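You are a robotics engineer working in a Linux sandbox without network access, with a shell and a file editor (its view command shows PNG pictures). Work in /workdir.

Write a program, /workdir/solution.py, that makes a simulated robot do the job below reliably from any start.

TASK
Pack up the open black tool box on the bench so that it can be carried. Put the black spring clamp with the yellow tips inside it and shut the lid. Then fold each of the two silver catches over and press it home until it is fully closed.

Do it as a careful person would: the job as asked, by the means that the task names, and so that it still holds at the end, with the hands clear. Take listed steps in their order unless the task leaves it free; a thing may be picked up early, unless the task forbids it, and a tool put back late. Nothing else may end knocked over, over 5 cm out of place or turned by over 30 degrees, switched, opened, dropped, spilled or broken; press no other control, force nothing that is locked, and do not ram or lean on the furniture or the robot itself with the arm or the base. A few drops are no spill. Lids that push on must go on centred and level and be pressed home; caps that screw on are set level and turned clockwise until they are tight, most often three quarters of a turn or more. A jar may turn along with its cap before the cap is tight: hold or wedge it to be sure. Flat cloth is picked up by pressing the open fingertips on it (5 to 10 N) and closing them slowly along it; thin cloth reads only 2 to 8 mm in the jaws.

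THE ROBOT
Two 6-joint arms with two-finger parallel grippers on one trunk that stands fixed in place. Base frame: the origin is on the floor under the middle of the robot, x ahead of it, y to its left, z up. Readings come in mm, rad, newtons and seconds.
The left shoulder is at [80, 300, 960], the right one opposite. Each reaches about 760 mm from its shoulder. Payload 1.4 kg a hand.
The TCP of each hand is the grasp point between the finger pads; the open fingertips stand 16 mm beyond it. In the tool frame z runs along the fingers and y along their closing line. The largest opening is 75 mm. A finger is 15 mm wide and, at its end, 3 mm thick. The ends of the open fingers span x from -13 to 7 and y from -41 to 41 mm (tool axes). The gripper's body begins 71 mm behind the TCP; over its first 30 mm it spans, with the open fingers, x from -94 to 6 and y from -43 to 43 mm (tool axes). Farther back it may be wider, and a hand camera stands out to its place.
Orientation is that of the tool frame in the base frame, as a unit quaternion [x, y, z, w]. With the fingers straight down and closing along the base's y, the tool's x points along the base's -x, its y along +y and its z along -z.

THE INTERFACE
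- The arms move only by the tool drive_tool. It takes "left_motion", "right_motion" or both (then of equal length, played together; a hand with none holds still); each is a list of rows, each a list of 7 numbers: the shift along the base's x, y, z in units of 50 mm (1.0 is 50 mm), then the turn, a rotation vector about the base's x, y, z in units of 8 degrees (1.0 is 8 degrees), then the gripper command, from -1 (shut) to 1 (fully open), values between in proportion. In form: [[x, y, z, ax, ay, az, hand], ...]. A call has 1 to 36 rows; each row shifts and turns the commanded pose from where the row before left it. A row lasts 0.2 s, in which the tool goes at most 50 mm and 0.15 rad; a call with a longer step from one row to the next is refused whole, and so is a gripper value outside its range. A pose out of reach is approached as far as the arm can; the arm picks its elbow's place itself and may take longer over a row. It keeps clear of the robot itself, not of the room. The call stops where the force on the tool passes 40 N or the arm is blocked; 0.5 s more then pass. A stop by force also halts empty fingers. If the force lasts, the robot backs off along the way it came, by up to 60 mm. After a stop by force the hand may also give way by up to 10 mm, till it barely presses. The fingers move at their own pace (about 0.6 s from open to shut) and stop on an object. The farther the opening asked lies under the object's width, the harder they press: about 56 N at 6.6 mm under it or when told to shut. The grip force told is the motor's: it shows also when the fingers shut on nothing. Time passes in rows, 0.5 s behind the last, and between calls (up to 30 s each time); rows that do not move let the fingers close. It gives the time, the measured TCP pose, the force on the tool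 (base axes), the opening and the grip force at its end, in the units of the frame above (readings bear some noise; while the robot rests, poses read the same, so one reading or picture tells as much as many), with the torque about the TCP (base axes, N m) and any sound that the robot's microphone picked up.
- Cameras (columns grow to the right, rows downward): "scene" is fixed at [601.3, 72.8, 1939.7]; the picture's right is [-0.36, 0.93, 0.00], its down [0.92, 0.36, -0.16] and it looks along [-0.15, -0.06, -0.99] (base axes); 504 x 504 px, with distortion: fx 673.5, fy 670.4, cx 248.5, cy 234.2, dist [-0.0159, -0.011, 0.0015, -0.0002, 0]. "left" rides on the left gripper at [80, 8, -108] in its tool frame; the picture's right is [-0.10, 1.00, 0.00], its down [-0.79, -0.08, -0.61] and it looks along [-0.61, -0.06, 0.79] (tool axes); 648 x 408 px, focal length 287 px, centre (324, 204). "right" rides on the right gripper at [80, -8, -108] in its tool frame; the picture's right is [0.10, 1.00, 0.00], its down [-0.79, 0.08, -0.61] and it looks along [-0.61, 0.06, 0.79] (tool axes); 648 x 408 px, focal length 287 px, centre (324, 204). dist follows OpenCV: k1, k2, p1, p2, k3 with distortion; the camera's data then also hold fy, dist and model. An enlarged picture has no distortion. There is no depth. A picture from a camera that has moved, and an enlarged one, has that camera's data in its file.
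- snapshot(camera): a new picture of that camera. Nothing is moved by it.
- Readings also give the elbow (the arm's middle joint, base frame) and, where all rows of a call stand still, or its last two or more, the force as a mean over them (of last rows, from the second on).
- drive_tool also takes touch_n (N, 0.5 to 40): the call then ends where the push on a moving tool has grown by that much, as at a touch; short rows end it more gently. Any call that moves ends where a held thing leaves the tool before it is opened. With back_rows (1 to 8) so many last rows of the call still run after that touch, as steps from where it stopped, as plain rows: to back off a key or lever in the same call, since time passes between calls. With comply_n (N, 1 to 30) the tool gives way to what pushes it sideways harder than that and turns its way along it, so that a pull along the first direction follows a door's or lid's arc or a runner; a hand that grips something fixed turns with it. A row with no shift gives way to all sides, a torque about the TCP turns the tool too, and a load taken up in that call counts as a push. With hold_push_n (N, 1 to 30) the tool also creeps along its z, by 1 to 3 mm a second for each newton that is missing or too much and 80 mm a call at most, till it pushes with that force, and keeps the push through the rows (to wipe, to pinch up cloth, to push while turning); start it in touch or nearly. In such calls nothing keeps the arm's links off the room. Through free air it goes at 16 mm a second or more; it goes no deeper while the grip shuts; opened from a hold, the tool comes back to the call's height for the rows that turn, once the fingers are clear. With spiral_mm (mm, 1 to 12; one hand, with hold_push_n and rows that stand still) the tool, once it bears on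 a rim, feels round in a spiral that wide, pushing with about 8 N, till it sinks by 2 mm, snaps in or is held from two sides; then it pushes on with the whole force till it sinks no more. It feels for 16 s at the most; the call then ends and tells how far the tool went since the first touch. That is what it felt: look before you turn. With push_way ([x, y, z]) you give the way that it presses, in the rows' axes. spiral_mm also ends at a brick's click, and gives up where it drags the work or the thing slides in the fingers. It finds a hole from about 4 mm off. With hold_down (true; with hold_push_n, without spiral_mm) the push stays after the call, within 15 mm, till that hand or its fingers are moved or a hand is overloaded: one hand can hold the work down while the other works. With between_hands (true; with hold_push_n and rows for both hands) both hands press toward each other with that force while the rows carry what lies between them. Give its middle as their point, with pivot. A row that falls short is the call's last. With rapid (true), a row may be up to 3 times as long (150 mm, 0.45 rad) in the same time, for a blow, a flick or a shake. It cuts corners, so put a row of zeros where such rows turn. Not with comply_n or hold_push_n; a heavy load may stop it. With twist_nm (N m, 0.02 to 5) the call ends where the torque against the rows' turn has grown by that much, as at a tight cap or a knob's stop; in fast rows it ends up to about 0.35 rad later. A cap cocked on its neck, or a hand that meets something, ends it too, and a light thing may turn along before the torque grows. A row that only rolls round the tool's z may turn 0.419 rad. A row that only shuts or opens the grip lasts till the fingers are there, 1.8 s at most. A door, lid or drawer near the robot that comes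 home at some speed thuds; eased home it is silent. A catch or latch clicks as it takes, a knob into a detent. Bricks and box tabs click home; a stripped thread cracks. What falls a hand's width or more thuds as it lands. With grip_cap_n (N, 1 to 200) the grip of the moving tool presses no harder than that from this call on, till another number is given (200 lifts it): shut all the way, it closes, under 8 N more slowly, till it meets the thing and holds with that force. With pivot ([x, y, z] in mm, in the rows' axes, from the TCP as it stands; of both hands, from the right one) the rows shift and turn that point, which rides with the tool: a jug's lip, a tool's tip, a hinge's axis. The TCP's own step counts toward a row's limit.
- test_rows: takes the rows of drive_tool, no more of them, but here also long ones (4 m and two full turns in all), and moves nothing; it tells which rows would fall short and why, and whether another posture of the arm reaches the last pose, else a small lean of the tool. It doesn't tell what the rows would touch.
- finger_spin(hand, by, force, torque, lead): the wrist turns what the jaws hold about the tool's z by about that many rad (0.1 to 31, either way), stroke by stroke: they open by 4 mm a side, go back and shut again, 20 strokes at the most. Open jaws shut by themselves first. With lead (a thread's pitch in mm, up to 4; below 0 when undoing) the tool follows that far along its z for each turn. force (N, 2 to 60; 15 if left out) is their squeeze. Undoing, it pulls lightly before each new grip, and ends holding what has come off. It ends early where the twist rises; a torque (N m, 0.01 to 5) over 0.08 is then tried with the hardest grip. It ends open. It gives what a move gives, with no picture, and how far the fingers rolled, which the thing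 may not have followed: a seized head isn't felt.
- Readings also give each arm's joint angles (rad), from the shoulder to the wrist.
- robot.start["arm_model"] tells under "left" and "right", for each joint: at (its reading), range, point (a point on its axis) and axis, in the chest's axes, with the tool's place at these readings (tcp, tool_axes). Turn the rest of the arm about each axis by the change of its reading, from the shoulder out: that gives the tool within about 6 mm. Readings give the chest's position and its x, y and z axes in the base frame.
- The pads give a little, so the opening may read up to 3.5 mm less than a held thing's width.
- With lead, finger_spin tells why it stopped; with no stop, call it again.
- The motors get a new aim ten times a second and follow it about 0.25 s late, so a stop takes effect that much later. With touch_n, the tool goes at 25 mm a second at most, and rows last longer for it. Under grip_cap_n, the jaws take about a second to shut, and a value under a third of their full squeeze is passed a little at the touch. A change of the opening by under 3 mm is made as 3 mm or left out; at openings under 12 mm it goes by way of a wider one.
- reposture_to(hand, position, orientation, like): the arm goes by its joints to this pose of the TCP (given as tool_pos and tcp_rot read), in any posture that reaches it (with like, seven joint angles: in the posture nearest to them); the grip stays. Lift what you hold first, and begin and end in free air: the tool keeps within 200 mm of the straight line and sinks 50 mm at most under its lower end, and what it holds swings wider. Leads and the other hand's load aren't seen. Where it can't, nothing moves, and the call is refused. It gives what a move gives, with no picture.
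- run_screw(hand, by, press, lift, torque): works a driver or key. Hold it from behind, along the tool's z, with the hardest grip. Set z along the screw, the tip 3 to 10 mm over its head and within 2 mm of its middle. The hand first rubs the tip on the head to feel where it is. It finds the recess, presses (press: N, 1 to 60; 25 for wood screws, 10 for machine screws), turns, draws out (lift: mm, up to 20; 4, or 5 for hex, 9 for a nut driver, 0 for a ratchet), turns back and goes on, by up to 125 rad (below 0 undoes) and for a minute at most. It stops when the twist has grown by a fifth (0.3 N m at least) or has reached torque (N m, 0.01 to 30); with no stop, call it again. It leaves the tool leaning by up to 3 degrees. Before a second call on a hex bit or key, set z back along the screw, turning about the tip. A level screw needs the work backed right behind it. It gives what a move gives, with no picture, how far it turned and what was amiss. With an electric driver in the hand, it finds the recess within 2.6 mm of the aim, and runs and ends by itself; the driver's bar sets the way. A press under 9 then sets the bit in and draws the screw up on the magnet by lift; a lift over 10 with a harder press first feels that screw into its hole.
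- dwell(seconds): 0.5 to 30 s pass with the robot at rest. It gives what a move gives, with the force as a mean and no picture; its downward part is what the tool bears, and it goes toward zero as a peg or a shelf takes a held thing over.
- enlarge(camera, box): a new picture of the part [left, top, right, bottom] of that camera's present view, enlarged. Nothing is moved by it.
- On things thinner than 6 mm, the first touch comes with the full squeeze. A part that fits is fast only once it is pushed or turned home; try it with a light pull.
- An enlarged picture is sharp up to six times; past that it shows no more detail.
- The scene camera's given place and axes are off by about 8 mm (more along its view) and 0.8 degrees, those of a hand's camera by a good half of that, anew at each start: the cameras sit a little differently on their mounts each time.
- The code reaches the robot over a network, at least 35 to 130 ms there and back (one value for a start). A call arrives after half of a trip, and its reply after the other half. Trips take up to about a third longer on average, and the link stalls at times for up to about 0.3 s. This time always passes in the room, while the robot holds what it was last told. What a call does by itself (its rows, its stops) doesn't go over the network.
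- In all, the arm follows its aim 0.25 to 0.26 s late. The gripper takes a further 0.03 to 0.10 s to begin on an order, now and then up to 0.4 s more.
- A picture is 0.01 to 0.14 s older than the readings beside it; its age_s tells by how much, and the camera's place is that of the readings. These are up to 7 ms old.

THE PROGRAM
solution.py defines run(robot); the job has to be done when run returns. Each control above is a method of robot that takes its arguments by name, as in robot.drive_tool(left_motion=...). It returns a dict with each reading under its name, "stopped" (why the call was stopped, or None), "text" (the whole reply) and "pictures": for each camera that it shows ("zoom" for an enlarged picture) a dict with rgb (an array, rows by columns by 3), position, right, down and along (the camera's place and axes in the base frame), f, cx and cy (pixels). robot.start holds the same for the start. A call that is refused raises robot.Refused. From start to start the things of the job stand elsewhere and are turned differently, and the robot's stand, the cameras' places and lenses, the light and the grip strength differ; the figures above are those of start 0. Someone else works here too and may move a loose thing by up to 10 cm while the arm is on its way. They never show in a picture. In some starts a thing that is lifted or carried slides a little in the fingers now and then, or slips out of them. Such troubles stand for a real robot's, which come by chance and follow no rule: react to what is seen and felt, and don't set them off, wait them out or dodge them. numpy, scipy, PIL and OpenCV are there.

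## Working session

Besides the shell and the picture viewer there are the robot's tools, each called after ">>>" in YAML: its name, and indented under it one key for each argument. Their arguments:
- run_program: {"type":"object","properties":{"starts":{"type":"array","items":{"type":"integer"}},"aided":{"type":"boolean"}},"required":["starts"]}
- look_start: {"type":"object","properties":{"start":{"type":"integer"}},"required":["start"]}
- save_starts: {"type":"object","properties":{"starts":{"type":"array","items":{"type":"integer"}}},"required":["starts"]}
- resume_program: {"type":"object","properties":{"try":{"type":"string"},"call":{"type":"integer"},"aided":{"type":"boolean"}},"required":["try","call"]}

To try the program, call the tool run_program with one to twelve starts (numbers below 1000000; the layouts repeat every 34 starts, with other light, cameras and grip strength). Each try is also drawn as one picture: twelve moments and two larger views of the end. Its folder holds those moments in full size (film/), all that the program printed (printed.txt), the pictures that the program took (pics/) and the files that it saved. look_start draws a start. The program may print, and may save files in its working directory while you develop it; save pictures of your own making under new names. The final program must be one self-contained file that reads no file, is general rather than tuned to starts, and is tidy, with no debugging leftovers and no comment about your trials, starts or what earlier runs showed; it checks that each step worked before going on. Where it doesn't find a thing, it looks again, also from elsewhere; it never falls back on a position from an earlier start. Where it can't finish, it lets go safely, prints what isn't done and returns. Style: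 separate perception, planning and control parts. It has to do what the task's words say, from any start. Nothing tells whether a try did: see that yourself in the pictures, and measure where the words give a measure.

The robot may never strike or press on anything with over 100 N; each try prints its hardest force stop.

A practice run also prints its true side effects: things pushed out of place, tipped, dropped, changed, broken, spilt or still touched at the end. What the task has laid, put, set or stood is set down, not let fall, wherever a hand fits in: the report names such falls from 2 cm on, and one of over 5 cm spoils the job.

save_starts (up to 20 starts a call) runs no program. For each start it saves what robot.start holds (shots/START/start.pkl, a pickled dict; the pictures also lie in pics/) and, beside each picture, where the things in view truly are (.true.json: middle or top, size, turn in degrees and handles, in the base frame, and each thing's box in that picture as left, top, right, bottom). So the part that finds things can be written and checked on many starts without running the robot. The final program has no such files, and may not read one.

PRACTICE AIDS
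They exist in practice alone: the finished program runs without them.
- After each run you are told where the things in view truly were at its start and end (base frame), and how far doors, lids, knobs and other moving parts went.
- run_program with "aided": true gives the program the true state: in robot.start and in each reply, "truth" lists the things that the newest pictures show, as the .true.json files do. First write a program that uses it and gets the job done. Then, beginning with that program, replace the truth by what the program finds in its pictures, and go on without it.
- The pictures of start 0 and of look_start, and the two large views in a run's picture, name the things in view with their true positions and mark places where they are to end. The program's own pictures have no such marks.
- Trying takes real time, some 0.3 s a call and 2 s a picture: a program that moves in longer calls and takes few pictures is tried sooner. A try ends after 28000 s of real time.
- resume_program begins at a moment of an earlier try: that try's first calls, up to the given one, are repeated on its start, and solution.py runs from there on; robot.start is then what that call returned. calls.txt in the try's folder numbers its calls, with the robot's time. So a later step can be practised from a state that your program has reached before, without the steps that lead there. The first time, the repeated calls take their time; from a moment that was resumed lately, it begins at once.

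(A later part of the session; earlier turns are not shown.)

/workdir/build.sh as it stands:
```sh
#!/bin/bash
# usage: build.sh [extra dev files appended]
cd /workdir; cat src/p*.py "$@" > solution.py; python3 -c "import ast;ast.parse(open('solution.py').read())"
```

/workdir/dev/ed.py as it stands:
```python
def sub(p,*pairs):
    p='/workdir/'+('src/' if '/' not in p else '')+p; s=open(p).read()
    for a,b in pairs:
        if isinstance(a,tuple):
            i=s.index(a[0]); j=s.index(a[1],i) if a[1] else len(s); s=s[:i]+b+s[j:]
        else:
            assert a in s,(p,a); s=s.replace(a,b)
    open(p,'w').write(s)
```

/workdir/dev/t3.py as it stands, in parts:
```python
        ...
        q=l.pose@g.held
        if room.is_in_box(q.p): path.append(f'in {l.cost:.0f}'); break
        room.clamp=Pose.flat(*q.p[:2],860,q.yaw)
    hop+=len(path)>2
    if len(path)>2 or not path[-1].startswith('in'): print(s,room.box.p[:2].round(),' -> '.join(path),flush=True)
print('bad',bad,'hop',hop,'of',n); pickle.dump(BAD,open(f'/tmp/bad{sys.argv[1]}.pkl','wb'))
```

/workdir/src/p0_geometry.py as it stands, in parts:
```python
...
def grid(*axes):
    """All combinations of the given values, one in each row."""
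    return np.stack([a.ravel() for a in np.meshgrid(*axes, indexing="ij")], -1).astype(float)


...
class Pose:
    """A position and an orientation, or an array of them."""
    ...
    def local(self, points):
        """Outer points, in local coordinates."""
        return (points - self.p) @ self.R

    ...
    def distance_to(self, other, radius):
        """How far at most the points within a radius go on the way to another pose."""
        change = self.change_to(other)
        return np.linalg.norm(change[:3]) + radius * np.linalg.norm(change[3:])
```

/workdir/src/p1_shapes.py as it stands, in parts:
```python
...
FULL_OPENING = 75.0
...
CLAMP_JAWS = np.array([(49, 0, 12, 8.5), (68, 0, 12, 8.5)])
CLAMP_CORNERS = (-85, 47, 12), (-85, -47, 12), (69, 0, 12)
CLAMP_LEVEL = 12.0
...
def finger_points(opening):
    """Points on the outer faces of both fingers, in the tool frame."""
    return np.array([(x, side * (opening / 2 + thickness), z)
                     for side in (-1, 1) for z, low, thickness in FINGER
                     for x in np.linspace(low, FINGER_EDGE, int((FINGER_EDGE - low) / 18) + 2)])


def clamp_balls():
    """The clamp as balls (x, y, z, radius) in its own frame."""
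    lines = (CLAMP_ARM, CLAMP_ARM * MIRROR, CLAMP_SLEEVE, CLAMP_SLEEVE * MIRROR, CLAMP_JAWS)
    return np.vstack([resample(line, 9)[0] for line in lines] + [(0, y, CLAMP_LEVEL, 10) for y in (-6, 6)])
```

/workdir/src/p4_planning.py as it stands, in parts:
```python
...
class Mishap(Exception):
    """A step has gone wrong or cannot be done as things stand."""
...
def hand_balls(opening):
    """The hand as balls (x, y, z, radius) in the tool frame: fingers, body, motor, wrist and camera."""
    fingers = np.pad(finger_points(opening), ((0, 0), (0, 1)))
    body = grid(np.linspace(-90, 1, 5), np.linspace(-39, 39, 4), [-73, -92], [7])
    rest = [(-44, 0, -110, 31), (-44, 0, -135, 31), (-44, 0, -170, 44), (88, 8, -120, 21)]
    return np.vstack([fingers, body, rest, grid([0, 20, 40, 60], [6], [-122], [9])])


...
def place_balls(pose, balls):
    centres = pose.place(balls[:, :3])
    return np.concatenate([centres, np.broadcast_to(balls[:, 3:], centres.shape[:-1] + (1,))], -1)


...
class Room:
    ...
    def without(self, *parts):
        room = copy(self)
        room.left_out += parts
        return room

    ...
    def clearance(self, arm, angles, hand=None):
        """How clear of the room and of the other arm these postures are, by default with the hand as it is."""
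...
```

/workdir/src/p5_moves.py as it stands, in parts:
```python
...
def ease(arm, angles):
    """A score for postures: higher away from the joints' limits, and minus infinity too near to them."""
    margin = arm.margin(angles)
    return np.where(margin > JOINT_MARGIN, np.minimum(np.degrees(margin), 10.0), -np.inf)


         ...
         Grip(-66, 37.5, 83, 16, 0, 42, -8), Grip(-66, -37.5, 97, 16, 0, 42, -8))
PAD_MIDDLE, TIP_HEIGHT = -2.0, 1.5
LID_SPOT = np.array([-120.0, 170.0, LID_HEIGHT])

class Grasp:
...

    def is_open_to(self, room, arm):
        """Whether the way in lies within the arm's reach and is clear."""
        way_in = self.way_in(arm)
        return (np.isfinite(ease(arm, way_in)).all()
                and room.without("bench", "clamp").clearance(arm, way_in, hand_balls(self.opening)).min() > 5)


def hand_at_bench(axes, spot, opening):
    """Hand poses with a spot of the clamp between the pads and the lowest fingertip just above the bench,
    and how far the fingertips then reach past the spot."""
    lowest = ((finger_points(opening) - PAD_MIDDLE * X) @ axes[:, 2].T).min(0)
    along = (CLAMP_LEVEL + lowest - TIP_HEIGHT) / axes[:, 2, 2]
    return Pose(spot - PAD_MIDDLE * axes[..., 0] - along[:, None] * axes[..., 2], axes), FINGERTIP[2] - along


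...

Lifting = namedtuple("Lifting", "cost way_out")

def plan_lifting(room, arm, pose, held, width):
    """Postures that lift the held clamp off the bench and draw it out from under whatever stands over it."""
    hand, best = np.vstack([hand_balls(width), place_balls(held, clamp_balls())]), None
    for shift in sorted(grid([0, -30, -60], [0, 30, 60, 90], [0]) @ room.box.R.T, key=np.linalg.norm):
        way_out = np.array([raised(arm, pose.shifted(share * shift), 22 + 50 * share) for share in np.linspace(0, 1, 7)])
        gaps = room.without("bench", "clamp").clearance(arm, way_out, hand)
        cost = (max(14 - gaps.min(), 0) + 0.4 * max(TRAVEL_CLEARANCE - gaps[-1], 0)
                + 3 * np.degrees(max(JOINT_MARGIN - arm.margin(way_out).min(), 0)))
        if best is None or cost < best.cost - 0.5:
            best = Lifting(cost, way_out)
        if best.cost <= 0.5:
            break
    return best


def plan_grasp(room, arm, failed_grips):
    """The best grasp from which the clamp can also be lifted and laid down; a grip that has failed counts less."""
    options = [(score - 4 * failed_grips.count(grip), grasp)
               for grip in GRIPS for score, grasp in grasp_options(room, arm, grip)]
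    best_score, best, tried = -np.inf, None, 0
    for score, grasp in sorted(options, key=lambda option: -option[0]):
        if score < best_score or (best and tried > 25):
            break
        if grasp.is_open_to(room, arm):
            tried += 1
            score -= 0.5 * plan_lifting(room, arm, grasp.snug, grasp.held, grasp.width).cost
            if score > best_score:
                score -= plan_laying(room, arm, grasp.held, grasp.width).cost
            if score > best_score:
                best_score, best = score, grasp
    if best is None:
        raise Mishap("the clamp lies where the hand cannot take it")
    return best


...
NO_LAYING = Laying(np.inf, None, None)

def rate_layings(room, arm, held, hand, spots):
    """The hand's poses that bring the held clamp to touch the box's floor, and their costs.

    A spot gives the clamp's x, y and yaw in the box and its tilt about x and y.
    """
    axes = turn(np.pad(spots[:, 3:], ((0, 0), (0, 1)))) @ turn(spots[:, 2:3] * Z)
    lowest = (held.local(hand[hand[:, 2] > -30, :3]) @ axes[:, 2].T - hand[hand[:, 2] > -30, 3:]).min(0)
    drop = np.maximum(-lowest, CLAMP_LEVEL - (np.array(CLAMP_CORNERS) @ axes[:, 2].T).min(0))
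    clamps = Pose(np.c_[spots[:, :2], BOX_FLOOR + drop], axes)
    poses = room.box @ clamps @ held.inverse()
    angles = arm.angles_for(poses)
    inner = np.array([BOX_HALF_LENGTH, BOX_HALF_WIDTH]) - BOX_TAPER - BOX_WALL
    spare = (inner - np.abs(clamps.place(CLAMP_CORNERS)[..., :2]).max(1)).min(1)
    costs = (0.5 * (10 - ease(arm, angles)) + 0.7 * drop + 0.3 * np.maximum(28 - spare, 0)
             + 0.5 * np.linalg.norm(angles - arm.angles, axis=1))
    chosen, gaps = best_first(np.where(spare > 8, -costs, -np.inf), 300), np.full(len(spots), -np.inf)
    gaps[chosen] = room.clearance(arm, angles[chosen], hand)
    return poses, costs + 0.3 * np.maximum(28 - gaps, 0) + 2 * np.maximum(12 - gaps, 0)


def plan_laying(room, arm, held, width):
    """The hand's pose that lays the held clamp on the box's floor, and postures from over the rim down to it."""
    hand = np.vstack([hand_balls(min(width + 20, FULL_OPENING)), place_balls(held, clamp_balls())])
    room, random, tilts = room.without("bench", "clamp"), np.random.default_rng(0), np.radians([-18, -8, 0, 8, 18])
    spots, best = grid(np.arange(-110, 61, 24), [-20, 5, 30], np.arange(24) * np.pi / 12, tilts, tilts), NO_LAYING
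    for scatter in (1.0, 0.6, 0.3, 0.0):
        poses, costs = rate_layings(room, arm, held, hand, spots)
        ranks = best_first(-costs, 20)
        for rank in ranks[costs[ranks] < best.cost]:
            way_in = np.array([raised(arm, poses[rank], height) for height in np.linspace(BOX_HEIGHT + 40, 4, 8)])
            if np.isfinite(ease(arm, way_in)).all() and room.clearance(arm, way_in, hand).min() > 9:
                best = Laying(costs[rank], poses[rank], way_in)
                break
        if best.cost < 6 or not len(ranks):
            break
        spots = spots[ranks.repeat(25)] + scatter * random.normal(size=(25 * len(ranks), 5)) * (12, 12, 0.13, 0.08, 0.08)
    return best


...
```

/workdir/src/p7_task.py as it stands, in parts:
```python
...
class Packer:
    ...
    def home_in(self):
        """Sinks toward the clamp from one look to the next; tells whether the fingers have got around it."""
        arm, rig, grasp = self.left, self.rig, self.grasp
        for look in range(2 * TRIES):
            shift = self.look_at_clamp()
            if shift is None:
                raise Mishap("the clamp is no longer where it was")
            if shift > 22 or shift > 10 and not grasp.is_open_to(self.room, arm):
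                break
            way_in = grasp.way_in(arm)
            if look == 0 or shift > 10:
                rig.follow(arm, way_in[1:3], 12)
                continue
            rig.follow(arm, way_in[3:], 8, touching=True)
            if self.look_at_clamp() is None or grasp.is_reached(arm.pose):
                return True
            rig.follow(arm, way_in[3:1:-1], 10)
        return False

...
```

```bash
cd /workdir/dev; export OMP_NUM_THREADS=1; cat > /tmp/x.py <<'E'
from ed import sub
sub('p5_moves.py',
('def rate_layings(room, arm, held, hand, spots):','def rate_layings(room, arm, held, width, spots):'),
(('    lowest = (held.local(hand[','    clamps = Pose(np.c_[spots'),
'''    ups = axes[:, 2].T
    drop = -np.minimum((CLAMP_CORNERS @ ups).min(0) - CLAMP_LEVEL, (held.local(finger_points(width)) @ ups).min(0))
'''),
("    gaps[chosen] = room.clearance(arm, angles[chosen], hand)\n","    gaps[chosen] = room.clearance(arm, angles[chosen], loaded_hand(held, width))\n"),
("""    hand = np.vstack([hand_balls(min(width + 20, FULL_OPENING)), place_balls(held, clamp_balls())])
    room, random, tilts = room.without("bench", "clamp"), np.random.default_rng(0), np.radians([-18, -8, 0, 8, 18])
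    spots, best = grid(np.arange(-110, 61, 24), [-20, 5, 30], np.arange(24) * np.pi / 12, tilts, tilts), NO_LAYING
""","""    room, hand, random = room.without("bench", "clamp"), loaded_hand(held, width), np.random.default_rng(0)
    tilts, steps = np.radians([-18, -8, 0, 8, 18]), np.array([12, 12, 0.13, 0.08, 0.08])
    spots, best = grid(np.arange(-110, 61, 24), [-20, 5, 30], np.arange(24) * np.pi / 12, tilts, tilts), NO_LAYING
"""),
("rate_layings(room, arm, held, hand, spots)","rate_layings(room, arm, held, width, spots)"),
("spots = spots[ranks.repeat(25)] + scatter * random.normal(size=(25 * len(ranks), 5)) * (12, 12, 0.13, 0.08, 0.08)","spots = random.normal(spots[ranks.repeat(25)], scatter * steps)"),
("    hand, best = np.vstack([hand_balls(width), place_balls(held, clamp_balls())]), None\n","    hand, best = loaded_hand(held, width), None\n"),
('''Lifting = namedtuple(''','''def loaded_hand(held, width):
    """Balls over the hand and the clamp in it, with room for the fingers to let go."""
    return np.vstack([hand_balls(min(width + 20, FULL_OPENING)), place_balls(held, clamp_balls())])


Lifting = namedtuple('''))
sub('p1_shapes.py',("CLAMP_CORNERS = (-85, 47, 12), (-85, -47, 12), (69, 0, 12)","CLAMP_CORNERS = np.array([(-85, 47, 12), (-85, -47, 12), (69, 0, 12)])"))
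E
PYTHONPATH=.:$PYTHONPATH python3 /tmp/x.py; sed -i "s/if room.is_in_box(q.p): path.append(f'in {l.cost:.0f}'); break/if room.is_in_box(q.p): path.append(f'in {l.cost:.0f} z{q.p[2]-866:.0f} {g.grip[:2]}'); break/; s/if len(path)>2 or not path\[-1\].startswith('in')/if not path[-1].startswith('in') or l.cost>17/" t3.py; timeout 570 python3 t3.py 1 0 28 28 28 28 28 28 18 18 17 17 14 14 20 4 7 31 21 22 33 25; 
```

```text
28 [624. -90.] [ 42. 178.] -3 -> in 19 z10 (-48, 34)
28 [634. -80.] [ 42. 178.] -3 -> in 21 z17 (-48, 34)
28 [619. -84.] [ 42. 178.] -3 -> in 19 z11 (-25, 24.5)
28 [612. -79.] [ 42. 178.] -3 -> in 19 z12 (-48, 34)
17 [572.  10.] [-33. 188.] 30 -> in 18 z8 (-25, 24.5)
bad 0 hop 0 of 20
```

```bash
cd /workdir/dev; export OMP_NUM_THREADS=1; timeout 575 python3 t3.py 3 100 28 28 28 28 28 28 18 18 18 14 14 14 20 20 20 4 4 7 7 13 13 17 17 19 19 31 31 21 21 24 24 10 11 2 2 0 9 22 33 25 
```

```text
28 [ 634. -103.] [-18. 186.] -6 -> in 33 z35 (16, 0)
28 [618. -79.] [-37. 216.] -3 -> in 23 z12 (-25, 24.5)
28 [614. -81.] [ 86. 256.] 10 -> in 17 z11 (-48, 34)
14 [616. -43.] [-53. 180.] 12 -> in 27 z29 (16, 0)
bad 0 hop 0 of 40
```

```bash
cd /workdir/dev; export OMP_NUM_THREADS=1; cat > /tmp/x.py <<'E'
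from ed import sub
sub('p5_moves.py',
("best_score, best, tried = -np.inf, None, 0","best_score, best, tried = -np.inf, None, []"),
("(best and tried > 25)","(best and len(tried) > 25)"),
("""        if grasp.is_open_to(room, arm):
            tried += 1
""","""        if all(grasp.held.distance_to(held, 80) > 14 for held in tried) and grasp.is_open_to(room, arm):
            tried.append(grasp.held)
"""))
E
PYTHONPATH=.:$PYTHONPATH python3 /tmp/x.py; time timeout 575 python3 t3.py 3 100 28 28 28 28 28 28 18 18 18 14 14 14 20 20 20 4 4 7 7 13 13 17 17 19 19 31 31 21 21 24 24 10 11 2 2 0 9 22 33 25; 
```

```text
28 [ 634. -103.] [-18. 186.] -6 -> in 33 z35 (16, 0)
28 [618. -79.] [-37. 216.] -3 -> in 20 z8 (-48, 34)
bad 0 hop 0 of 40
real	7m5.839s
user	6m57.827s
sys	0m5.516s
```

```bash
cd /workdir/dev; export OMP_NUM_THREADS=1; python3 t.py $(seq 0 33)
```

```text
0 site [-48. -35.] lean 4 tilt 15 skew 0 gap 32 lift 0.0 lay 4.7 [-62. -20.] -150 0 z 0 gap 20 7.5
1 site [24. -0.] lean 0 tilt 42 skew 0 gap 64 lift 0.0 lay 3.6 [34.  5.] 180 0 z 0 gap 27 4.5
2 site [32. 21.] lean 12 tilt 30 skew 0 gap 43 lift 8.6 lay 6.0 [20. 21.] 162 2 z 1 gap 17 12.8
3 site [ 9. -0.] lean 0 tilt 35 skew 0 gap 34 lift 0.0 lay 3.2 [-14.   5.] 0 0 z 0 gap 19 3.7
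4 site [-72.  41.] lean -16 tilt 26 skew 0 gap 21 lift 4.9 lay 8.2 [-59.  -5.] 6 14 z 6 gap 20 9.7
5 site [23.  0.] lean 0 tilt 35 skew 0 gap 62 lift 0.0 lay 4.8 [10.  5.] 165 0 z 0 gap 15 2.0
6 site [24. -0.] lean 0 tilt 42 skew 0 gap 34 lift 0.0 lay 4.4 [34.  5.] 180 0 z 0 gap 28 4.6
7 site [27. 24.] lean 24 tilt 24 skew 0 gap 24 lift 4.1 lay 11.0 [-66.  10.] 85 1 z 1 gap 12 12.7
8 site [-32.  26.] lean 0 tilt 35 skew 0 gap 26 lift 1.2 lay 2.3 [58.  5.] 15 0 z 0 gap 23 6.6
9 site [24.  0.] lean 0 tilt 42 skew 0 gap 78 lift 0.0 lay 1.5 [34.  5.] 180 0 z 0 gap 31 1.2
10 site [-32.  26.] lean 0 tilt 35 skew 0 gap 45 lift 0.0 lay 5.4 [ 22. -10.] 4 2 z 2 gap 16 6.4
11 site [-32.  26.] lean 0 tilt 35 skew 0 gap 46 lift 0.4 lay 5.3 [ 22. -10.] 4 2 z 2 gap 16 6.1
12 site [22.  0.] lean 0 tilt 28 skew 0 gap 46 lift 0.0 lay 4.5 [10.  5.] 165 0 z 0 gap 17 3.4
13 site [ 9. -0.] lean 0 tilt 35 skew 0 gap 19 lift 0.0 lay 11.8 [-20.  -6.] -16 5 z 8 gap 16 8.4
14 site [-52.  37.] lean -12 tilt 18 skew 30 gap 9 lift 12.8 lay 15.2 [-87. -19.] 10 3 z 3 gap 12 8.6
15 site [21.  0.] lean 0 tilt 21 skew 0 gap 33 lift 0.0 lay 2.4 [10.  5.] 180 0 z 0 gap 26 1.5
16 site [-17.  22.] lean -4 tilt 42 skew -15 gap 29 lift 0.0 lay 1.4 [-14.   5.] 180 0 z 0 gap 30 6.9
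17 site [-51.  35.] lean -4 tilt 8 skew 15 gap 5 lift 3.3 lay 7.9 [-71.  -0.] 8 3 z 2 gap 15 10.4
18 site [-55.  36.] lean -8 tilt 29 skew 0 gap 27 lift 0.0 lay 9.7 [-72.   2.] 4 10 z 4 gap 14 8.0
19 site [23. -0.] lean 0 tilt 35 skew 0 gap 52 lift 0.0 lay 8.0 [ 8. -3.] 169 10 z 4 gap 13 0.9
20 site [-55. -35.] lean 0 tilt 35 skew 0 gap 22 lift 0.0 lay 11.6 [-70. -10.] -10 19 z 9 gap 15 10.9
21 site [27. 25.] lean 28 tilt 28 skew -15 gap 25 lift 4.7 lay 12.6 [-56.   8.] 91 10 z 4 gap 14 14.1
22 site [21. 21.] lean -12 tilt 18 skew 0 gap 20 lift 15.5 lay 6.7 [-58. -26.] -5 6 z 3 gap 20 10.4
23 site [-20. -23.] lean 0 tilt 21 skew 0 gap 29 lift 0.0 lay 2.1 [-38.   5.] 165 0 z 0 gap 25 1.5
24 site [23. -0.] lean 0 tilt 35 skew 0 gap 53 lift 0.0 lay 9.7 [ 9. -4.] 169 12 z 6 gap 13 8.8
25 site [-20.  20.] lean -16 tilt 26 skew 0 gap 25 lift 0.0 lay 5.9 [-37. -17.] -171 10 z 4 gap 23 10.1
26 site [21. -0.] lean 0 tilt 21 skew 0 gap 21 lift 1.3 lay 2.3 [10.  5.] 180 0 z 0 gap 26 3.4
27 site [22.  0.] lean 0 tilt 28 skew 0 gap 28 lift 0.0 lay 4.5 [10.  5.] 165 0 z 0 gap 17 4.6
28 site [-74.  40.] lean -8 tilt 36 skew 0 gap 25 lift 0.3 lay 15.0 [-51. -13.] 3 7 z 9 gap 13 14.3
29 site [-25.  24.] lean 0 tilt 14 skew -15 gap 48 lift 0.0 lay 6.7 [-8. 22.] 39 7 z 3 gap 20 7.7
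30 site [24. -0.] lean 0 tilt 42 skew 0 gap 56 lift 0.0 lay 1.5 [34.  5.] 180 0 z 0 gap 31 2.7
31 site [-56. -35.] lean 0 tilt 42 skew 0 gap 23 lift 0.0 lay 5.8 [ 58. -20.] -30 0 z 0 gap 19 9.0
32 site [24. -0.] lean 0 tilt 42 skew 0 gap 14 lift 0.0 lay 3.7 [34.  5.] 180 0 z 0 gap 27 2.8
33 site [13. -0.] lean 0 tilt 7 skew 0 gap 25 lift 0.0 lay 13.9 [-46.  -7.] -158 16 z 7 gap 14 10.7
```

```bash
cd /workdir/dev; export OMP_NUM_THREADS=1; cat > /tmp/x.py <<'E'
from ed import sub
sub('p5_moves.py',
(("    def is_open_to(self","def hand_at_bench"),'''    def leeway(self, room, arm):
        """How clear the way in is; minus infinity if it is out of the arm's reach."""
        way_in = self.way_in(arm)
        if not np.isfinite(ease(arm, way_in)).all():
            return -np.inf
        return room.without("bench", "clamp").clearance(arm, way_in, hand_balls(self.opening)).min()


'''),
(("    best_score, best, tried = -np.inf, None, []","    if best is None:\n        raise Mishap(\"the clamp lies"),
'''    best_score, best, tried = -np.inf, None, []
    for score, grasp in sorted(options, key=lambda option: -option[0]):
        if score < best_score or (best and len(tried) > 35):
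            break
        if any(grasp.snug.distance_to(pose, 80) < 12 for pose in tried):
            continue
        leeway = grasp.leeway(room, arm)
        if leeway > LEAST_LEEWAY:
            tried.append(grasp.snug)
            score -= 0.5 * (max(15 - leeway, 0) + plan_lifting(room, arm, grasp.snug, grasp.held, grasp.width).cost)
            if score > best_score:
                score -= plan_laying(room, arm, grasp.held, grasp.width).cost
            if score > best_score:
                best_score, best = score, grasp
'''),
("PAD_MIDDLE, TIP_HEIGHT = -2.0, 1.5\n","PAD_MIDDLE, TIP_HEIGHT, LEAST_LEEWAY = -2.0, 1.5, 5.0\n"))
sub('p7_task.py',("not grasp.is_open_to(self.room, arm)","grasp.leeway(self.room, arm) < LEAST_LEEWAY"))
E
PYTHONPATH=.:$PYTHONPATH python3 /tmp/x.py; python3 t.py 2 4 7 13 14 17 18 20 21 22 24 25 28 29 31 33
```

```text
2 site [32. 21.] lean 8 tilt 29 skew 15 gap 40 lift 0.0 lay 5.4 [28. 13.] 166 8 z 5 gap 22 17.5
4 site [-72.  41.] lean -16 tilt 26 skew 0 gap 21 lift 4.9 lay 8.2 [-59.  -5.] 6 14 z 6 gap 20 12.4
7 site [27. 24.] lean 24 tilt 24 skew 0 gap 24 lift 4.1 lay 11.0 [-66.  10.] 85 1 z 1 gap 12 16.5
13 site [-33. -27.] lean 0 tilt 42 skew 0 gap 22 lift 0.0 lay 6.7 [ 20. -23.] -37 1 z 0 gap 11 10.2
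14 site [ 16. -19.] lean -4 tilt 42 skew -30 gap 9 lift 0.5 lay 12.7 [-33. -20.] -30 6 z 9 gap 15 8.1
17 site [-27. -22.] lean -16 tilt 17 skew 0 gap 22 lift 8.2 lay 9.6 [-69. -16.] -156 20 z 8 gap 18 12.5
18 site [-55.  36.] lean -8 tilt 29 skew 0 gap 27 lift 0.0 lay 9.7 [-72.   2.] 4 10 z 4 gap 14 10.8
20 site [-55. -35.] lean 0 tilt 35 skew 0 gap 22 lift 0.0 lay 11.6 [-70. -10.] -10 19 z 9 gap 15 14.3
21 site [28. 25.] lean 28 tilt 29 skew -15 gap 31 lift 4.7 lay 12.7 [-63.   7.] 91 12 z 5 gap 14 17.9
22 site [21. 22.] lean -16 tilt 21 skew 0 gap 24 lift 15.5 lay 5.0 [-59. -19.] -5 1 z 1 gap 19 13.2
24 site [23. -0.] lean 0 tilt 35 skew 0 gap 53 lift 0.0 lay 9.7 [ 9. -4.] 169 12 z 6 gap 13 10.9
25 site [-19.  21.] lean -12 tilt 30 skew 0 gap 23 lift 0.0 lay 4.6 [-31.  -1.] 177 8 z 3 gap 21 13.6
28 site [-32.  26.] lean 0 tilt 35 skew 0 gap 38 lift 0.3 lay 20.8 [-98.  -7.] -67 26 z 11 gap 13 16.9
29 site [-25.  24.] lean 0 tilt 14 skew -15 gap 48 lift 0.0 lay 6.7 [-8. 22.] 39 7 z 3 gap 20 8.9
31 site [-56. -35.] lean 0 tilt 42 skew 0 gap 23 lift 0.0 lay 5.8 [ 58. -20.] -30 0 z 0 gap 19 11.0
33 site [13. -0.] lean 0 tilt 7 skew 0 gap 25 lift 0.0 lay 13.9 [-46.  -7.] -158 16 z 7 gap 14 13.0
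```

```bash
cd /workdir; sed -i 's/grasp.snug.distance_to(pose, 80) < 12/grasp.snug.distance_to(pose, 80) < 9.5/' src/p5_moves.py; ./build.sh dev/log.py; python3 -c "import solution" ; rm -f dbg.txt
```

```text
(no output)
```

>>> run_program:
  starts: [28,0,1,5,9,14]
  aided: true

```text
start 28: the program ran to its end; ended at 243 s after 112 calls; force stops 0; side effects: none; picture: runs/028_start28/film.png
truly, at the start (base frame, mm): spring clamp middle [656.0, 115.0, 872.0], turned -3.0 degrees; tool box middle [620.0, -85.0, 921.0], turned 180.0 degrees; tool box lid middle [620.0, -259.0, 1079.0], turned to 105.0 degrees (shut 0.0, open 105.0); tool box left catch middle [732.0, 55.0, 939.0], turned to 100.0 degrees (shut 0.0, open 100.0); tool box right catch middle [508.0, 55.0, 939.0], turned to 100.0 degrees (shut 0.0, open 100.0); a tuning peg middle [533.0, -415.0, 939.0], turned to -0.0 degrees (shut -180.0, open 180.0); microfibre cloth middle [465.0, -557.0, 863.0], its own corners [[537.0, -637.0, 863.0], [544.0, -490.0, 866.0], [397.0, -480.0, 866.0], [390.0, -627.0, 864.0]], 100% lying open; low e tuning peg middle [533.0, -465.0, 939.0], turned to -180.0 degrees (shut -180.0, open 180.0); b tuning peg middle [647.0, -415.0, 939.0], turned to -90.0 degrees (shut -180.0, open 180.0); top e tuning peg middle [647.0, -465.0, 939.0], turned to 0.0 degrees (shut -180.0, open 180.0); cork neck rest middle [590.0, -630.0, 893.0], turned 90.0 degrees; marker pen middle [780.0, 100.0, 869.0], turned 90.0 degrees
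truly, at the end (base frame, mm): tool box middle [632.0, -83.0, 921.0], turned 179.0 degrees; tool box lid middle [632.0, -80.0, 1026.0], turned to -0.0 degrees (shut 0.0, open 105.0); tool box left catch middle [745.0, 28.0, 986.0], turned to 0.0 degrees (shut 0.0, open 100.0); tool box right catch middle [521.0, 31.0, 986.0], turned to 0.0 degrees (shut 0.0, open 100.0); d tuning peg middle [533.0, -365.0, 939.0], turned to 90.0 degrees (shut -180.0, open 180.0); a tuning peg middle [533.0, -415.0, 939.0], turned to -0.0 degrees (shut -180.0, open 180.0); marker pen middle [780.0, 100.0, 869.0], turned 90.0 degrees; low e tuning peg middle [533.0, -465.0, 939.0], turned to -180.0 degrees (shut -180.0, open 180.0); g tuning peg middle [647.0, -365.0, 939.0], turned to 0.0 degrees (shut -180.0, open 180.0)
truly, parts that move: tool box lid turns from 0 (shut) to 105 (open) degrees: 105 at the start, -0 to 105 on the way, -0 at the end; tool box left catch turns from 0 (shut) to 100 (open) degrees: 100 at the start, -0 to 100 on the way, 0 at the end; tool box right catch turns from 0 (shut) to 100 (open) degrees: 100 at the start, -0 to 100 on the way, 0 at the end; a tuning peg turns from -180 (shut) to 180 (open) degrees: -0 at the start, -0 to -0 on the way, -0 at the end; low e tuning peg turns from -180 (shut) to 180 (open) degrees: -180 at the start, -180 to -180 on the way, -180 at the end; b tuning peg turns from -180 (shut) to 180 (open) degrees: -90 at the start, -90 to -90 on the way, -90 at the end; top e tuning peg turns from -180 (shut) to 180 (open) degrees: 0 at the start, 0 to 0 on the way, 0 at the end; d tuning peg turns from -180 (shut) to 180 (open) degrees: 90 at the start, 90 to 90 on the way, 90 at the end

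start 0: the program ran to its end; ended at 259 s after 118 calls; force stops 0; side effects: none; picture: runs/028_start0/film.png
truly, at the start (base frame, mm): spring clamp middle [617.0, 238.0, 873.0], turned -115.0 degrees; tool box middle [570.0, 15.0, 921.0], turned 180.0 degrees; tool box lid middle [570.0, -159.0, 1079.0], turned to 105.0 degrees (shut 0.0, open 105.0); tool box left catch middle [682.0, 155.0, 939.0], turned to 100.0 degrees (shut 0.0, open 100.0); tool box right catch middle [458.0, 155.0, 939.0], turned to 100.0 degrees (shut 0.0, open 100.0); a tuning peg middle [483.0, -315.0, 939.0], turned to -0.0 degrees (shut -180.0, open 180.0); microfibre cloth middle [415.0, -457.0, 863.0], its own corners [[487.0, -537.0, 863.0], [494.0, -390.0, 866.0], [347.0, -380.0, 866.0], [340.0, -527.0, 864.0]], 100% lying open; low e tuning peg middle [483.0, -365.0, 939.0], turned to -180.0 degrees (shut -180.0, open 180.0); b tuning peg middle [597.0, -315.0, 939.0], turned to -90.0 degrees (shut -180.0, open 180.0); top e tuning peg middle [597.0, -365.0, 939.0], turned to 0.0 degrees (shut -180.0, open 180.0); cork neck rest middle [540.0, -530.0, 893.0], turned 90.0 degrees; marker pen middle [730.0, 200.0, 869.0], turned 90.0 degrees
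truly, at the end (base frame, mm): tool box middle [581.0, 14.0, 921.0], turned -178.0 degrees; tool box lid middle [580.0, 18.0, 1026.0], turned to -0.0 degrees (shut 0.0, open 105.0); tool box left catch middle [688.0, 132.0, 986.0], turned to 0.0 degrees (shut 0.0, open 100.0); tool box right catch middle [464.0, 122.0, 986.0], turned to 0.0 degrees (shut 0.0, open 100.0); d tuning peg middle [483.0, -265.0, 939.0], turned to 90.0 degrees (shut -180.0, open 180.0); a tuning peg middle [483.0, -315.0, 939.0], turned to -0.0 degrees (shut -180.0, open 180.0); low e tuning peg middle [483.0, -365.0, 939.0], turned to -180.0 degrees (shut -180.0, open 180.0); g tuning peg middle [597.0, -265.0, 939.0], turned to 0.0 degrees (shut -180.0, open 180.0); b tuning peg middle [597.0, -315.0, 939.0], turned to -90.0 degrees (shut -180.0, open 180.0); top e tuning peg middle [597.0, -365.0, 939.0], turned to 0.0 degrees (shut -180.0, open 180.0); marker pen middle [730.0, 200.0, 869.0], turned 90.0 degrees; microfibre cloth middle [415.0, -457.0, 863.0], its own corners [[487.0, -537.0, 863.0], [494.0, -390.0, 866.0], [347.0, -380.0, 866.0], [340.0, -527.0, 864.0]], 100% lying open
truly, parts that move: tool box lid turns from 0 (shut) to 105 (open) degrees: 105 at the start, -0 to 105 on the way, -0 at the end; tool box left catch turns from 0 (shut) to 100 (open) degrees: 100 at the start, -0 to 100 on the way, 0 at the end; tool box right catch turns from 0 (shut) to 100 (open) degrees: 100 at the start, -0 to 100 on the way, 0 at the end; a tuning peg turns from -180 (shut) to 180 (open) degrees: -0 at the start, -0 to -0 on the way, -0 at the end; low e tuning peg turns from -180 (shut) to 180 (open) degrees: -180 at the start, -180 to -180 on the way, -180 at the end; b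 tuning peg turns from -180 (shut) to 180 (open) degrees: -90 at the start, -90 to -90 on the way, -90 at the end; top e tuning peg turns from -180 (shut) to 180 (open) degrees: 0 at the start, 0 to 0 on the way, 0 at the end; label printer lid turns from 0 (shut) to 95 (open) degrees: -0 at the start, -0 to -0 on the way, -0 at the end

start 1: the program ran to its end; ended at 222 s after 106 calls; force stops 0; side effects: none; picture: runs/028_start1/film.png
truly, at the start (base frame, mm): spring clamp middle [520.0, 127.0, 872.0], turned 126.0 degrees; tool box middle [520.0, -85.0, 921.0], turned 180.0 degrees; tool box lid middle [520.0, -259.0, 1079.0], turned to 105.0 degrees (shut 0.0, open 105.0); tool box left catch middle [632.0, 55.0, 939.0], turned to 100.0 degrees (shut 0.0, open 100.0); tool box right catch middle [408.0, 55.0, 939.0], turned to 100.0 degrees (shut 0.0, open 100.0); d tuning peg middle [433.0, -365.0, 939.0], turned to 90.0 degrees (shut -180.0, open 180.0); low e tuning peg middle [433.0, -465.0, 939.0], turned to -180.0 degrees (shut -180.0, open 180.0); microfibre cloth middle [365.0, -557.0, 863.0], its own corners [[437.0, -637.0, 863.0], [444.0, -490.0, 866.0], [297.0, -480.0, 866.0], [290.0, -627.0, 864.0]], 100% lying open; g tuning peg middle [547.0, -365.0, 939.0], turned to 0.0 degrees (shut -180.0, open 180.0); b tuning peg middle [547.0, -415.0, 939.0], turned to -90.0 degrees (shut -180.0, open 180.0); top e tuning peg middle [547.0, -465.0, 939.0], turned to 0.0 degrees (shut -180.0, open 180.0); cork neck rest middle [490.0, -630.0, 893.0], turned 90.0 degrees; marker pen middle [680.0, 100.0, 869.0], turned 90.0 degrees
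truly, at the end (base frame, mm): tool box middle [525.0, -82.0, 921.0], turned -180.0 degrees; tool box lid middle [525.0, -79.0, 1026.0], turned to -0.0 degrees (shut 0.0, open 105.0); tool box left catch middle [636.0, 31.0, 986.0], turned to 0.0 degrees (shut 0.0, open 100.0); tool box right catch middle [412.0, 30.0, 986.0], turned to 0.0 degrees (shut 0.0, open 100.0); d tuning peg middle [433.0, -365.0, 939.0], turned to 90.0 degrees (shut -180.0, open 180.0); a tuning peg middle [433.0, -415.0, 939.0], turned to -0.0 degrees (shut -180.0, open 180.0); marker pen middle [680.0, 100.0, 869.0], turned 90.0 degrees; low e tuning peg middle [433.0, -465.0, 939.0], turned to -180.0 degrees (shut -180.0, open 180.0); g tuning peg middle [547.0, -365.0, 939.0], turned to 0.0 degrees (shut -180.0, open 180.0)
truly, parts that move: tool box lid turns from 0 (shut) to 105 (open) degrees: 105 at the start, -0 to 105 on the way, -0 at the end; tool box left catch turns from 0 (shut) to 100 (open) degrees: 100 at the start, -0 to 100 on the way, 0 at the end; tool box right catch turns from 0 (shut) to 100 (open) degrees: 100 at the start, -0 to 100 on the way, 0 at the end; d tuning peg turns from -180 (shut) to 180 (open) degrees: 90 at the start, 90 to 90 on the way, 90 at the end; low e tuning peg turns from -180 (shut) to 180 (open) degrees: -180 at the start, -180 to -180 on the way, -180 at the end; g tuning peg turns from -180 (shut) to 180 (open) degrees: 0 at the start, 0 to 0 on the way, 0 at the end; b tuning peg turns from -180 (shut) to 180 (open) degrees: -90 at the start, -90 to -90 on the way, -90 at the end; top e tuning peg turns from -180 (shut) to 180 (open) degrees: 0 at the start, 0 to 0 on the way, 0 at the end

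start 5: the program ran to its end; ended at 218 s after 107 calls; force stops 0; side effects: none; picture: runs/028_start5/film.png
truly, at the start (base frame, mm): spring clamp middle [552.0, 118.0, 872.0], turned 143.0 degrees; tool box middle [520.0, -85.0, 921.0], turned 180.0 degrees; tool box lid middle [520.0, -259.0, 1079.0], turned to 105.0 degrees (shut 0.0, open 105.0); tool box left catch middle [632.0, 55.0, 939.0], turned to 100.0 degrees (shut 0.0, open 100.0); tool box right catch middle [408.0, 55.0, 939.0], turned to 100.0 degrees (shut 0.0, open 100.0); microfibre cloth middle [365.0, -557.0, 863.0], its own corners [[437.0, -637.0, 863.0], [444.0, -490.0, 866.0], [297.0, -480.0, 866.0], [290.0, -627.0, 864.0]], 100% lying open; plectrum middle [329.0, -689.0, 861.0], turned -130.0 degrees; cork neck rest middle [490.0, -630.0, 893.0], turned 90.0 degrees; marker pen middle [680.0, 100.0, 869.0], turned 90.0 degrees
truly, at the end (base frame, mm): tool box middle [522.0, -81.0, 921.0], turned -180.0 degrees; tool box lid middle [522.0, -78.0, 1026.0], turned to -0.0 degrees (shut 0.0, open 105.0); tool box left catch middle [633.0, 32.0, 986.0], turned to 0.0 degrees (shut 0.0, open 100.0); tool box right catch middle [409.0, 31.0, 986.0], turned to 0.0 degrees (shut 0.0, open 100.0); d tuning peg middle [433.0, -365.0, 939.0], turned to 90.0 degrees (shut -180.0, open 180.0); a tuning peg middle [433.0, -415.0, 939.0], turned to -0.0 degrees (shut -180.0, open 180.0); marker pen middle [680.0, 100.0, 869.0], turned 90.0 degrees; low e tuning peg middle [433.0, -465.0, 939.0], turned to -180.0 degrees (shut -180.0, open 180.0); g tuning peg middle [547.0, -365.0, 939.0], turned to 0.0 degrees (shut -180.0, open 180.0); b tuning peg middle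 [547.0, -415.0, 939.0], turned to -90.0 degrees (shut -180.0, open 180.0)
truly, parts that move: tool box lid turns from 0 (shut) to 105 (open) degrees: 105 at the start, -0 to 105 on the way, -0 at the end; tool box left catch turns from 0 (shut) to 100 (open) degrees: 100 at the start, -0 to 100 on the way, 0 at the end; tool box right catch turns from 0 (shut) to 100 (open) degrees: 100 at the start, -0 to 100 on the way, 0 at the end; guitar low e string slides from 0 (shut) to 3 (open) mm: -0 at the start, -0 to -0 on the way, -0 at the end; guitar a string slides from 0 (shut) to 3 (open) mm: -0 at the start, -0 to -0 on the way, -0 at the end; guitar d string slides from 0 (shut) to 3 (open) mm: -0 at the start, -0 to -0 on the way, -0 at the end; d tuning peg turns from -180 (shut) to 180 (open) degrees: 90 at the start, 90 to 90 on the way, 90 at the end; a tuning peg turns from -180 (shut) to 180 (open) degrees: -0 at the start, -0 to -0 on the way, -0 at the end

start 9: the program ran to its end; ended at 218 s after 109 calls; force stops 0; side effects: none; picture: runs/028_start9/film.png
truly, at the start (base frame, mm): spring clamp middle [591.0, 222.0, 872.0], turned 124.0 degrees; tool box middle [570.0, 15.0, 921.0], turned 180.0 degrees; tool box lid middle [570.0, -159.0, 1079.0], turned to 105.0 degrees (shut 0.0, open 105.0); tool box left catch middle [682.0, 155.0, 939.0], turned to 100.0 degrees (shut 0.0, open 100.0); tool box right catch middle [458.0, 155.0, 939.0], turned to 100.0 degrees (shut 0.0, open 100.0); microfibre cloth middle [415.0, -457.0, 863.0], its own corners [[487.0, -537.0, 863.0], [494.0, -390.0, 866.0], [347.0, -380.0, 866.0], [340.0, -527.0, 864.0]], 100% lying open; low e tuning peg middle [483.0, -365.0,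 939.0], turned to -180.0 degrees (shut -180.0, open 180.0); plectrum middle [379.0, -589.0, 861.0], turned -130.0 degrees; top e tuning peg middle [597.0, -365.0, 939.0], turned to 0.0 degrees (shut -180.0, open 180.0); cork neck rest middle [540.0, -530.0, 893.0], turned 90.0 degrees; plectrum middle [411.0, -628.0, 861.0], turned 160.0 degrees; marker pen middle [730.0, 200.0, 869.0], turned 90.0 degrees; label printer plug middle [700.0, -130.0, 872.0], turned 90.0 degrees
truly, at the end (base frame, mm): tool box middle [572.0, 16.0, 921.0], turned -179.0 degrees; tool box lid middle [572.0, 20.0, 1026.0], turned to -0.0 degrees (shut 0.0, open 105.0); tool box left catch middle [683.0, 130.0, 986.0], turned to 0.0 degrees (shut 0.0, open 100.0); tool box right catch middle [459.0, 128.0, 986.0], turned to 0.0 degrees (shut 0.0, open 100.0); d tuning peg middle [483.0, -265.0, 939.0], turned to 90.0 degrees (shut -180.0, open 180.0); a tuning peg middle [483.0, -315.0, 939.0], turned to -0.0 degrees (shut -180.0, open 180.0); low e tuning peg middle [483.0, -365.0, 939.0], turned to -180.0 degrees (shut -180.0, open 180.0); g tuning peg middle [597.0, -265.0, 939.0], turned to 0.0 degrees (shut -180.0, open 180.0); b tuning peg middle [597.0, -315.0, 939.0], turned to -90.0 degrees (shut -180.0, open 180.0); marker pen middle [730.0, 200.0, 869.0], turned 90.0 degrees; top e tuning peg middle [597.0, -365.0, 939.0], turned to 0.0 degrees (shut -180.0, open 180.0); microfibre cloth middle [415.0, -457.0, 863.0], its own corners [[487.0, -537.0, 863.0], [494.0, -390.0, 866.0], [347.0, -380.0, 866.0], [340.0, -527.0, 864.0]], 100% lying open
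truly, parts that move: tool box lid turns from 0 (shut) to 105 (open) degrees: 105 at the start, -0 to 105 on the way, -0 at the end; tool box left catch turns from 0 (shut) to 100 (open) degrees: 100 at the start, 0 to 100 on the way, 0 at the end; tool box right catch turns from 0 (shut) to 100 (open) degrees: 100 at the start, -0 to 100 on the way, 0 at the end; low e tuning peg turns from -180 (shut) to 180 (open) degrees: -180 at the start, -180 to -180 on the way, -180 at the end; top e tuning peg turns from -180 (shut) to 180 (open) degrees: 0 at the start, 0 to 0 on the way, 0 at the end; guitar low e string slides from 0 (shut) to 3 (open) mm: -0 at the start, -0 to -0 on the way, -0 at the end; guitar a string slides from 0 (shut) to 3 (open) mm: -0 at the start, -0 to -0 on the way, -0 at the end; guitar d string slides from 0 (shut) to 3 (open) mm: -0 at the start, -0 to -0 on the way, -0 at the end

start 14: the program ran to its end; ended at 223 s after 110 calls; force stops 0; side effects: none; picture: runs/028_start14/film.png
truly, at the start (base frame, mm): spring clamp middle [590.0, 146.0, 872.0], turned 11.0 degrees; tool box middle [620.0, -35.0, 921.0], turned 180.0 degrees; tool box lid middle [620.0, -209.0, 1079.0], turned to 105.0 degrees (shut 0.0, open 105.0); tool box left catch middle [732.0, 105.0, 939.0], turned to 100.0 degrees (shut 0.0, open 100.0); tool box right catch middle [508.0, 105.0, 939.0], turned to 100.0 degrees (shut 0.0, open 100.0); low e tuning peg middle [533.0, -415.0, 939.0], turned to -180.0 degrees (shut -180.0, open 180.0); microfibre cloth middle [465.0, -507.0, 863.0], its own corners [[537.0, -587.0, 863.0], [544.0, -440.0, 866.0], [397.0, -430.0, 866.0], [390.0, -577.0, 864.0]], 100% lying open; b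 tuning peg middle [647.0, -365.0, 939.0], turned to -90.0 degrees (shut -180.0, open 180.0); top e tuning peg middle [647.0, -415.0, 939.0], turned to 0.0 degrees (shut -180.0, open 180.0); cork neck rest middle [590.0, -580.0, 893.0], turned 90.0 degrees; label printer plug middle [750.0, -180.0, 872.0], turned 90.0 degrees; marker pen middle [780.0, 150.0, 869.0], turned 90.0 degrees
truly, at the end (base frame, mm): tool box middle [633.0, -30.0, 922.0], turned 180.0 degrees; tool box lid middle [633.0, -27.0, 1026.0], turned to -0.0 degrees (shut 0.0, open 105.0); tool box left catch middle [745.0, 82.0, 986.0], turned to 0.0 degrees (shut 0.0, open 100.0); tool box right catch middle [521.0, 83.0, 986.0], turned to 0.0 degrees (shut 0.0, open 100.0); d tuning peg middle [533.0, -315.0, 939.0], turned to 90.0 degrees (shut -180.0, open 180.0); a tuning peg middle [533.0, -365.0, 939.0], turned to -0.0 degrees (shut -180.0, open 180.0); low e tuning peg middle [533.0, -415.0, 939.0], turned to -180.0 degrees (shut -180.0, open 180.0); marker pen middle [780.0, 150.0, 869.0], turned 90.0 degrees; g tuning peg middle [647.0, -315.0, 939.0], turned to 0.0 degrees (shut -180.0, open 180.0); b tuning peg middle [647.0, -365.0, 939.0], turned to -90.0 degrees (shut -180.0, open 180.0)
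truly, parts that move: tool box lid turns from 0 (shut) to 105 (open) degrees: 105 at the start, -0 to 105 on the way, -0 at the end; tool box left catch turns from 0 (shut) to 100 (open) degrees: 100 at the start, -0 to 100 on the way, 0 at the end; tool box right catch turns from 0 (shut) to 100 (open) degrees: 100 at the start, -0 to 100 on the way, 0 at the end; low e tuning peg turns from -180 (shut) to 180 (open) degrees: -180 at the start, -180 to -180 on the way, -180 at the end; b tuning peg turns from -180 (shut) to 180 (open) degrees: -90 at the start, -90 to -90 on the way, -90 at the end; top e tuning peg turns from -180 (shut) to 180 (open) degrees: 0 at the start, 0 to 0 on the way, 0 at the end; a tuning peg turns from -180 (shut) to 180 (open) degrees: -0 at the start, -0 to -0 on the way, -0 at the end; label printer lid turns from 0 (shut) to 95 (open) degrees: -0 at the start, -0 to -0 on the way, -0 at the end
```

```bash
cd /workdir/dev; python3 sm.py 028 | cut -c1-330; cut -c1-170 ../runs/028_start28/dbg.txt | sed 's/TRUE box.*100.0\]//' | sed -n 9,52p
```

```text
start0 T g[-48 -35] no:sight_clamp !the clamp is no longer where it was') BACK T g[-17 22] L lid p5 K c0 K c1 box+3-2 Kb end | fb.82 wb.72 fc.79 sc.84 hp.78 
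start1 T g[23 0] L lid p5 K c0 K c1 K end | fb.79 wb.75 fc.76 sc.81 hp.84 
start14 T g[16 -18] L lid p5 K c0 K c1 box+7+2 Kb end | fb.82 wb.71 fc.73 sc.70 hp.67 
start28 T g[-34 26] L lid p5 K c0 K c1 box+3+0 Kb end | fb.83 wb.75 fc.86 sc.55 hp.62 
start5 T g[23 0] L lid p5 K c0 K c1 K end | fb.76 wb.76 fc.84 sc.85 hp.84 
start9 T g[24 -0] L lid p5 K c0 K c1 K end | fb.77 wb.79 fc.85 sc.79 hp.88 
  [5/p2] watch_box  -> [105.0] [(0.83, 464, 192), (0.83, 464, 192)]   0.3s
  [6/p3] sight_box left -> True lid 105.0 [(0.91, 246, 98)] hand+=[ 2.4 -3.   7.1 -0.5 -3.6 -0.3]  0.1s
  [7/p4] find_clamp  -> True [(0.91, 105, 19), (0.89, 94, 17), (0.88, 94, 17)]   clamp err [-0.9  1.9  0.4] 1.9s
[7] take_clamp
[7] reach_for_clamp
    grasp site [-34.  26.] lean 8 tilt 43 clamp [ 41.1 179.6   0. ] -3 litter 11
    [8] grip l 40 -> 40.0
    [9] follow l at [-28. 212.  89.] err [-1.8 -0.3  1.2] 0.4d F [-8.  3. -0.] w 40 
  [10/p5] sight_box left -> False lid 105.0 [(0.82, 94, 57)] hand+=[0. 0. 0. 0. 0. 0.]  clamp err [-0.9  1.9  0.4] 0.1s
  [10/p5] sight_clamp left -> True [(0.82, 94, 57), (0.66, 111, 25), (0.65, 110, 24)] hand+=[ 0.   0.  -3.6 -0.   0.6 -0. ] TRUE box [620. -85.] 180.0 [105.0, 100.0, 100.
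    [11] follow l at [-13. 210.  46.] err [ 2.  -1.   5.2] 0.8d F [ 5. -2.  2.] w 40 
  [12/p6] sight_box left -> False lid 105.0 [(0.72, 84, 37)] hand+=[0. 0. 0. 0. 0. 0.]  clamp err [-3.8  2.6  0.7] 0.1s
  [12/p6] sight_clamp left -> True [(0.72, 84, 37), (0.66, 104, 24), (0.41, 82, -1)] hand+=[ 0.   0.   1.2  0.2 -0.   0. ] TRUE box [620. -85.] 180.0 [105.0, 100.0, 100.0
    [13] follow l at [  6. 211.  19.] err [-2.8  1.  -2. ] 0.5d F [-12.   4.  -1.] w 40 touch
  [14/p7] sight_box left -> False lid 105.0 [(0.57, 48, 13)] hand+=[0. 0. 0. 0. 0. 0.]  clamp err [1.  4.7 0.6] 0.1s
  [14/p7] sight_clamp left -> True [(0.55, 92, 14), (0.57, 48, 13), (0.41, 97, -1)] hand+=[ 0.   0.  -1.3 -0.1  0.3 -0. ] 
    [15] follow l at [  6. 211.  17.] err [ 3.7 -1.   1.9] 0.7d F [ 7. -3.  1.] w 40 touch
    [16] grip l 22 -> 22.0
    [17] grip l 0 -> 15.4
    [18] follow l at [  1. 272.  76.] err [ -5.4   1.9 -14. ] 2.3d F [ 1.  0. -3.] w 15 
[18] lay_clamp
  [19/p8] held_pose left -> [-1.6  0.5 -1.   0.6 -1.   1. ] [(0.62, 83, 21)] hand+=[0. 0. 0. 0. 0. 0.]  0.1s
    [20] follow l at [ -1. 231. 124.] err [-1.3 -0.3 -3.8] 0.8d F [-5.  2. -5.] w 15 
    [21] follow l at [-23. 140. 199.] err [-0.   1.9 -1.8] 0.6d F [-0.  0. -4.] w 15 
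    [22] follow l at [-84.  26. 216.] err [ 1.3 -0.6  0.7] 1.2d F [ 8. -7.  4.] w 15 
  [23/p9] watch_box  -> [105.0] [(0.83, 402, 168), (0.83, 402, 167)]   0.3s
  [24/p10] held_pose left -> [ 1.   1.2 -0.5 -0.9  0.1  0.2] [(0.64, 87, 24)] hand+=[0. 0. 0. 0. 0. 0.]  0.1s
[24] set_clamp_down
    [25] follow l at [-86.  27.  64.] err [-0.4  0.7  6.4] 0.9d F [ 3. -3.  0.] w 15 
    [26] follow l at [-86.  26.  57.] err [-0.9 -0.6 11. ] 1.2d F [ 3. -3.  4.] w 15 touch
    [27] grip l 37 -> 37.2
    [28] follow l at [-81.  24. 216.] err [ 4.  -2.4  1.1] 0.9d F [-1.  2. -1.] w 37 
[28] stow_clamp
[28] find_clamp
[28] take_bearings left
    [29] follow l at [-90. 367. 254.] err [1.6 1.1 7.5] 1.0d F [5. 1. 3.] w 37 
  [30/p11] watch_box  -> [105.0] [(0.83, 464, 192), (0.83, 464, 192)]   0.4s
  [31/p12] sight_box left -> True lid 105.0 [(0.93, 230, 99)] hand+=[ 0.4 -1.8  2.1  0.1 -1.  -0.1]  0.2s
  [32/p13] find_clamp  -> True [(0.86, 105, 17), (0.47, 104, 2), (0.39, 108, -1)]   clamp err [-0.3  0.5 -0.6] 1.9s
[32] shut_lid
[32] take_bearings left
    [33] follow l at [-93. 365. 248.] err [-0.7 -1.2  1.5] 0.7d F [-6. -2. -4.] w 37 
  [34/p14] watch_box  -> [105.0] [(0.84, 464, 194), (0.84, 464, 194), (0.59, 464, 80)]   3.3s
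  [35/p15] sight_box left -> True lid 105.0 [(0.91, 234, 98)] hand+=[-0.   1.   0.4  0.  -0.2  0.3]  0.2s
```

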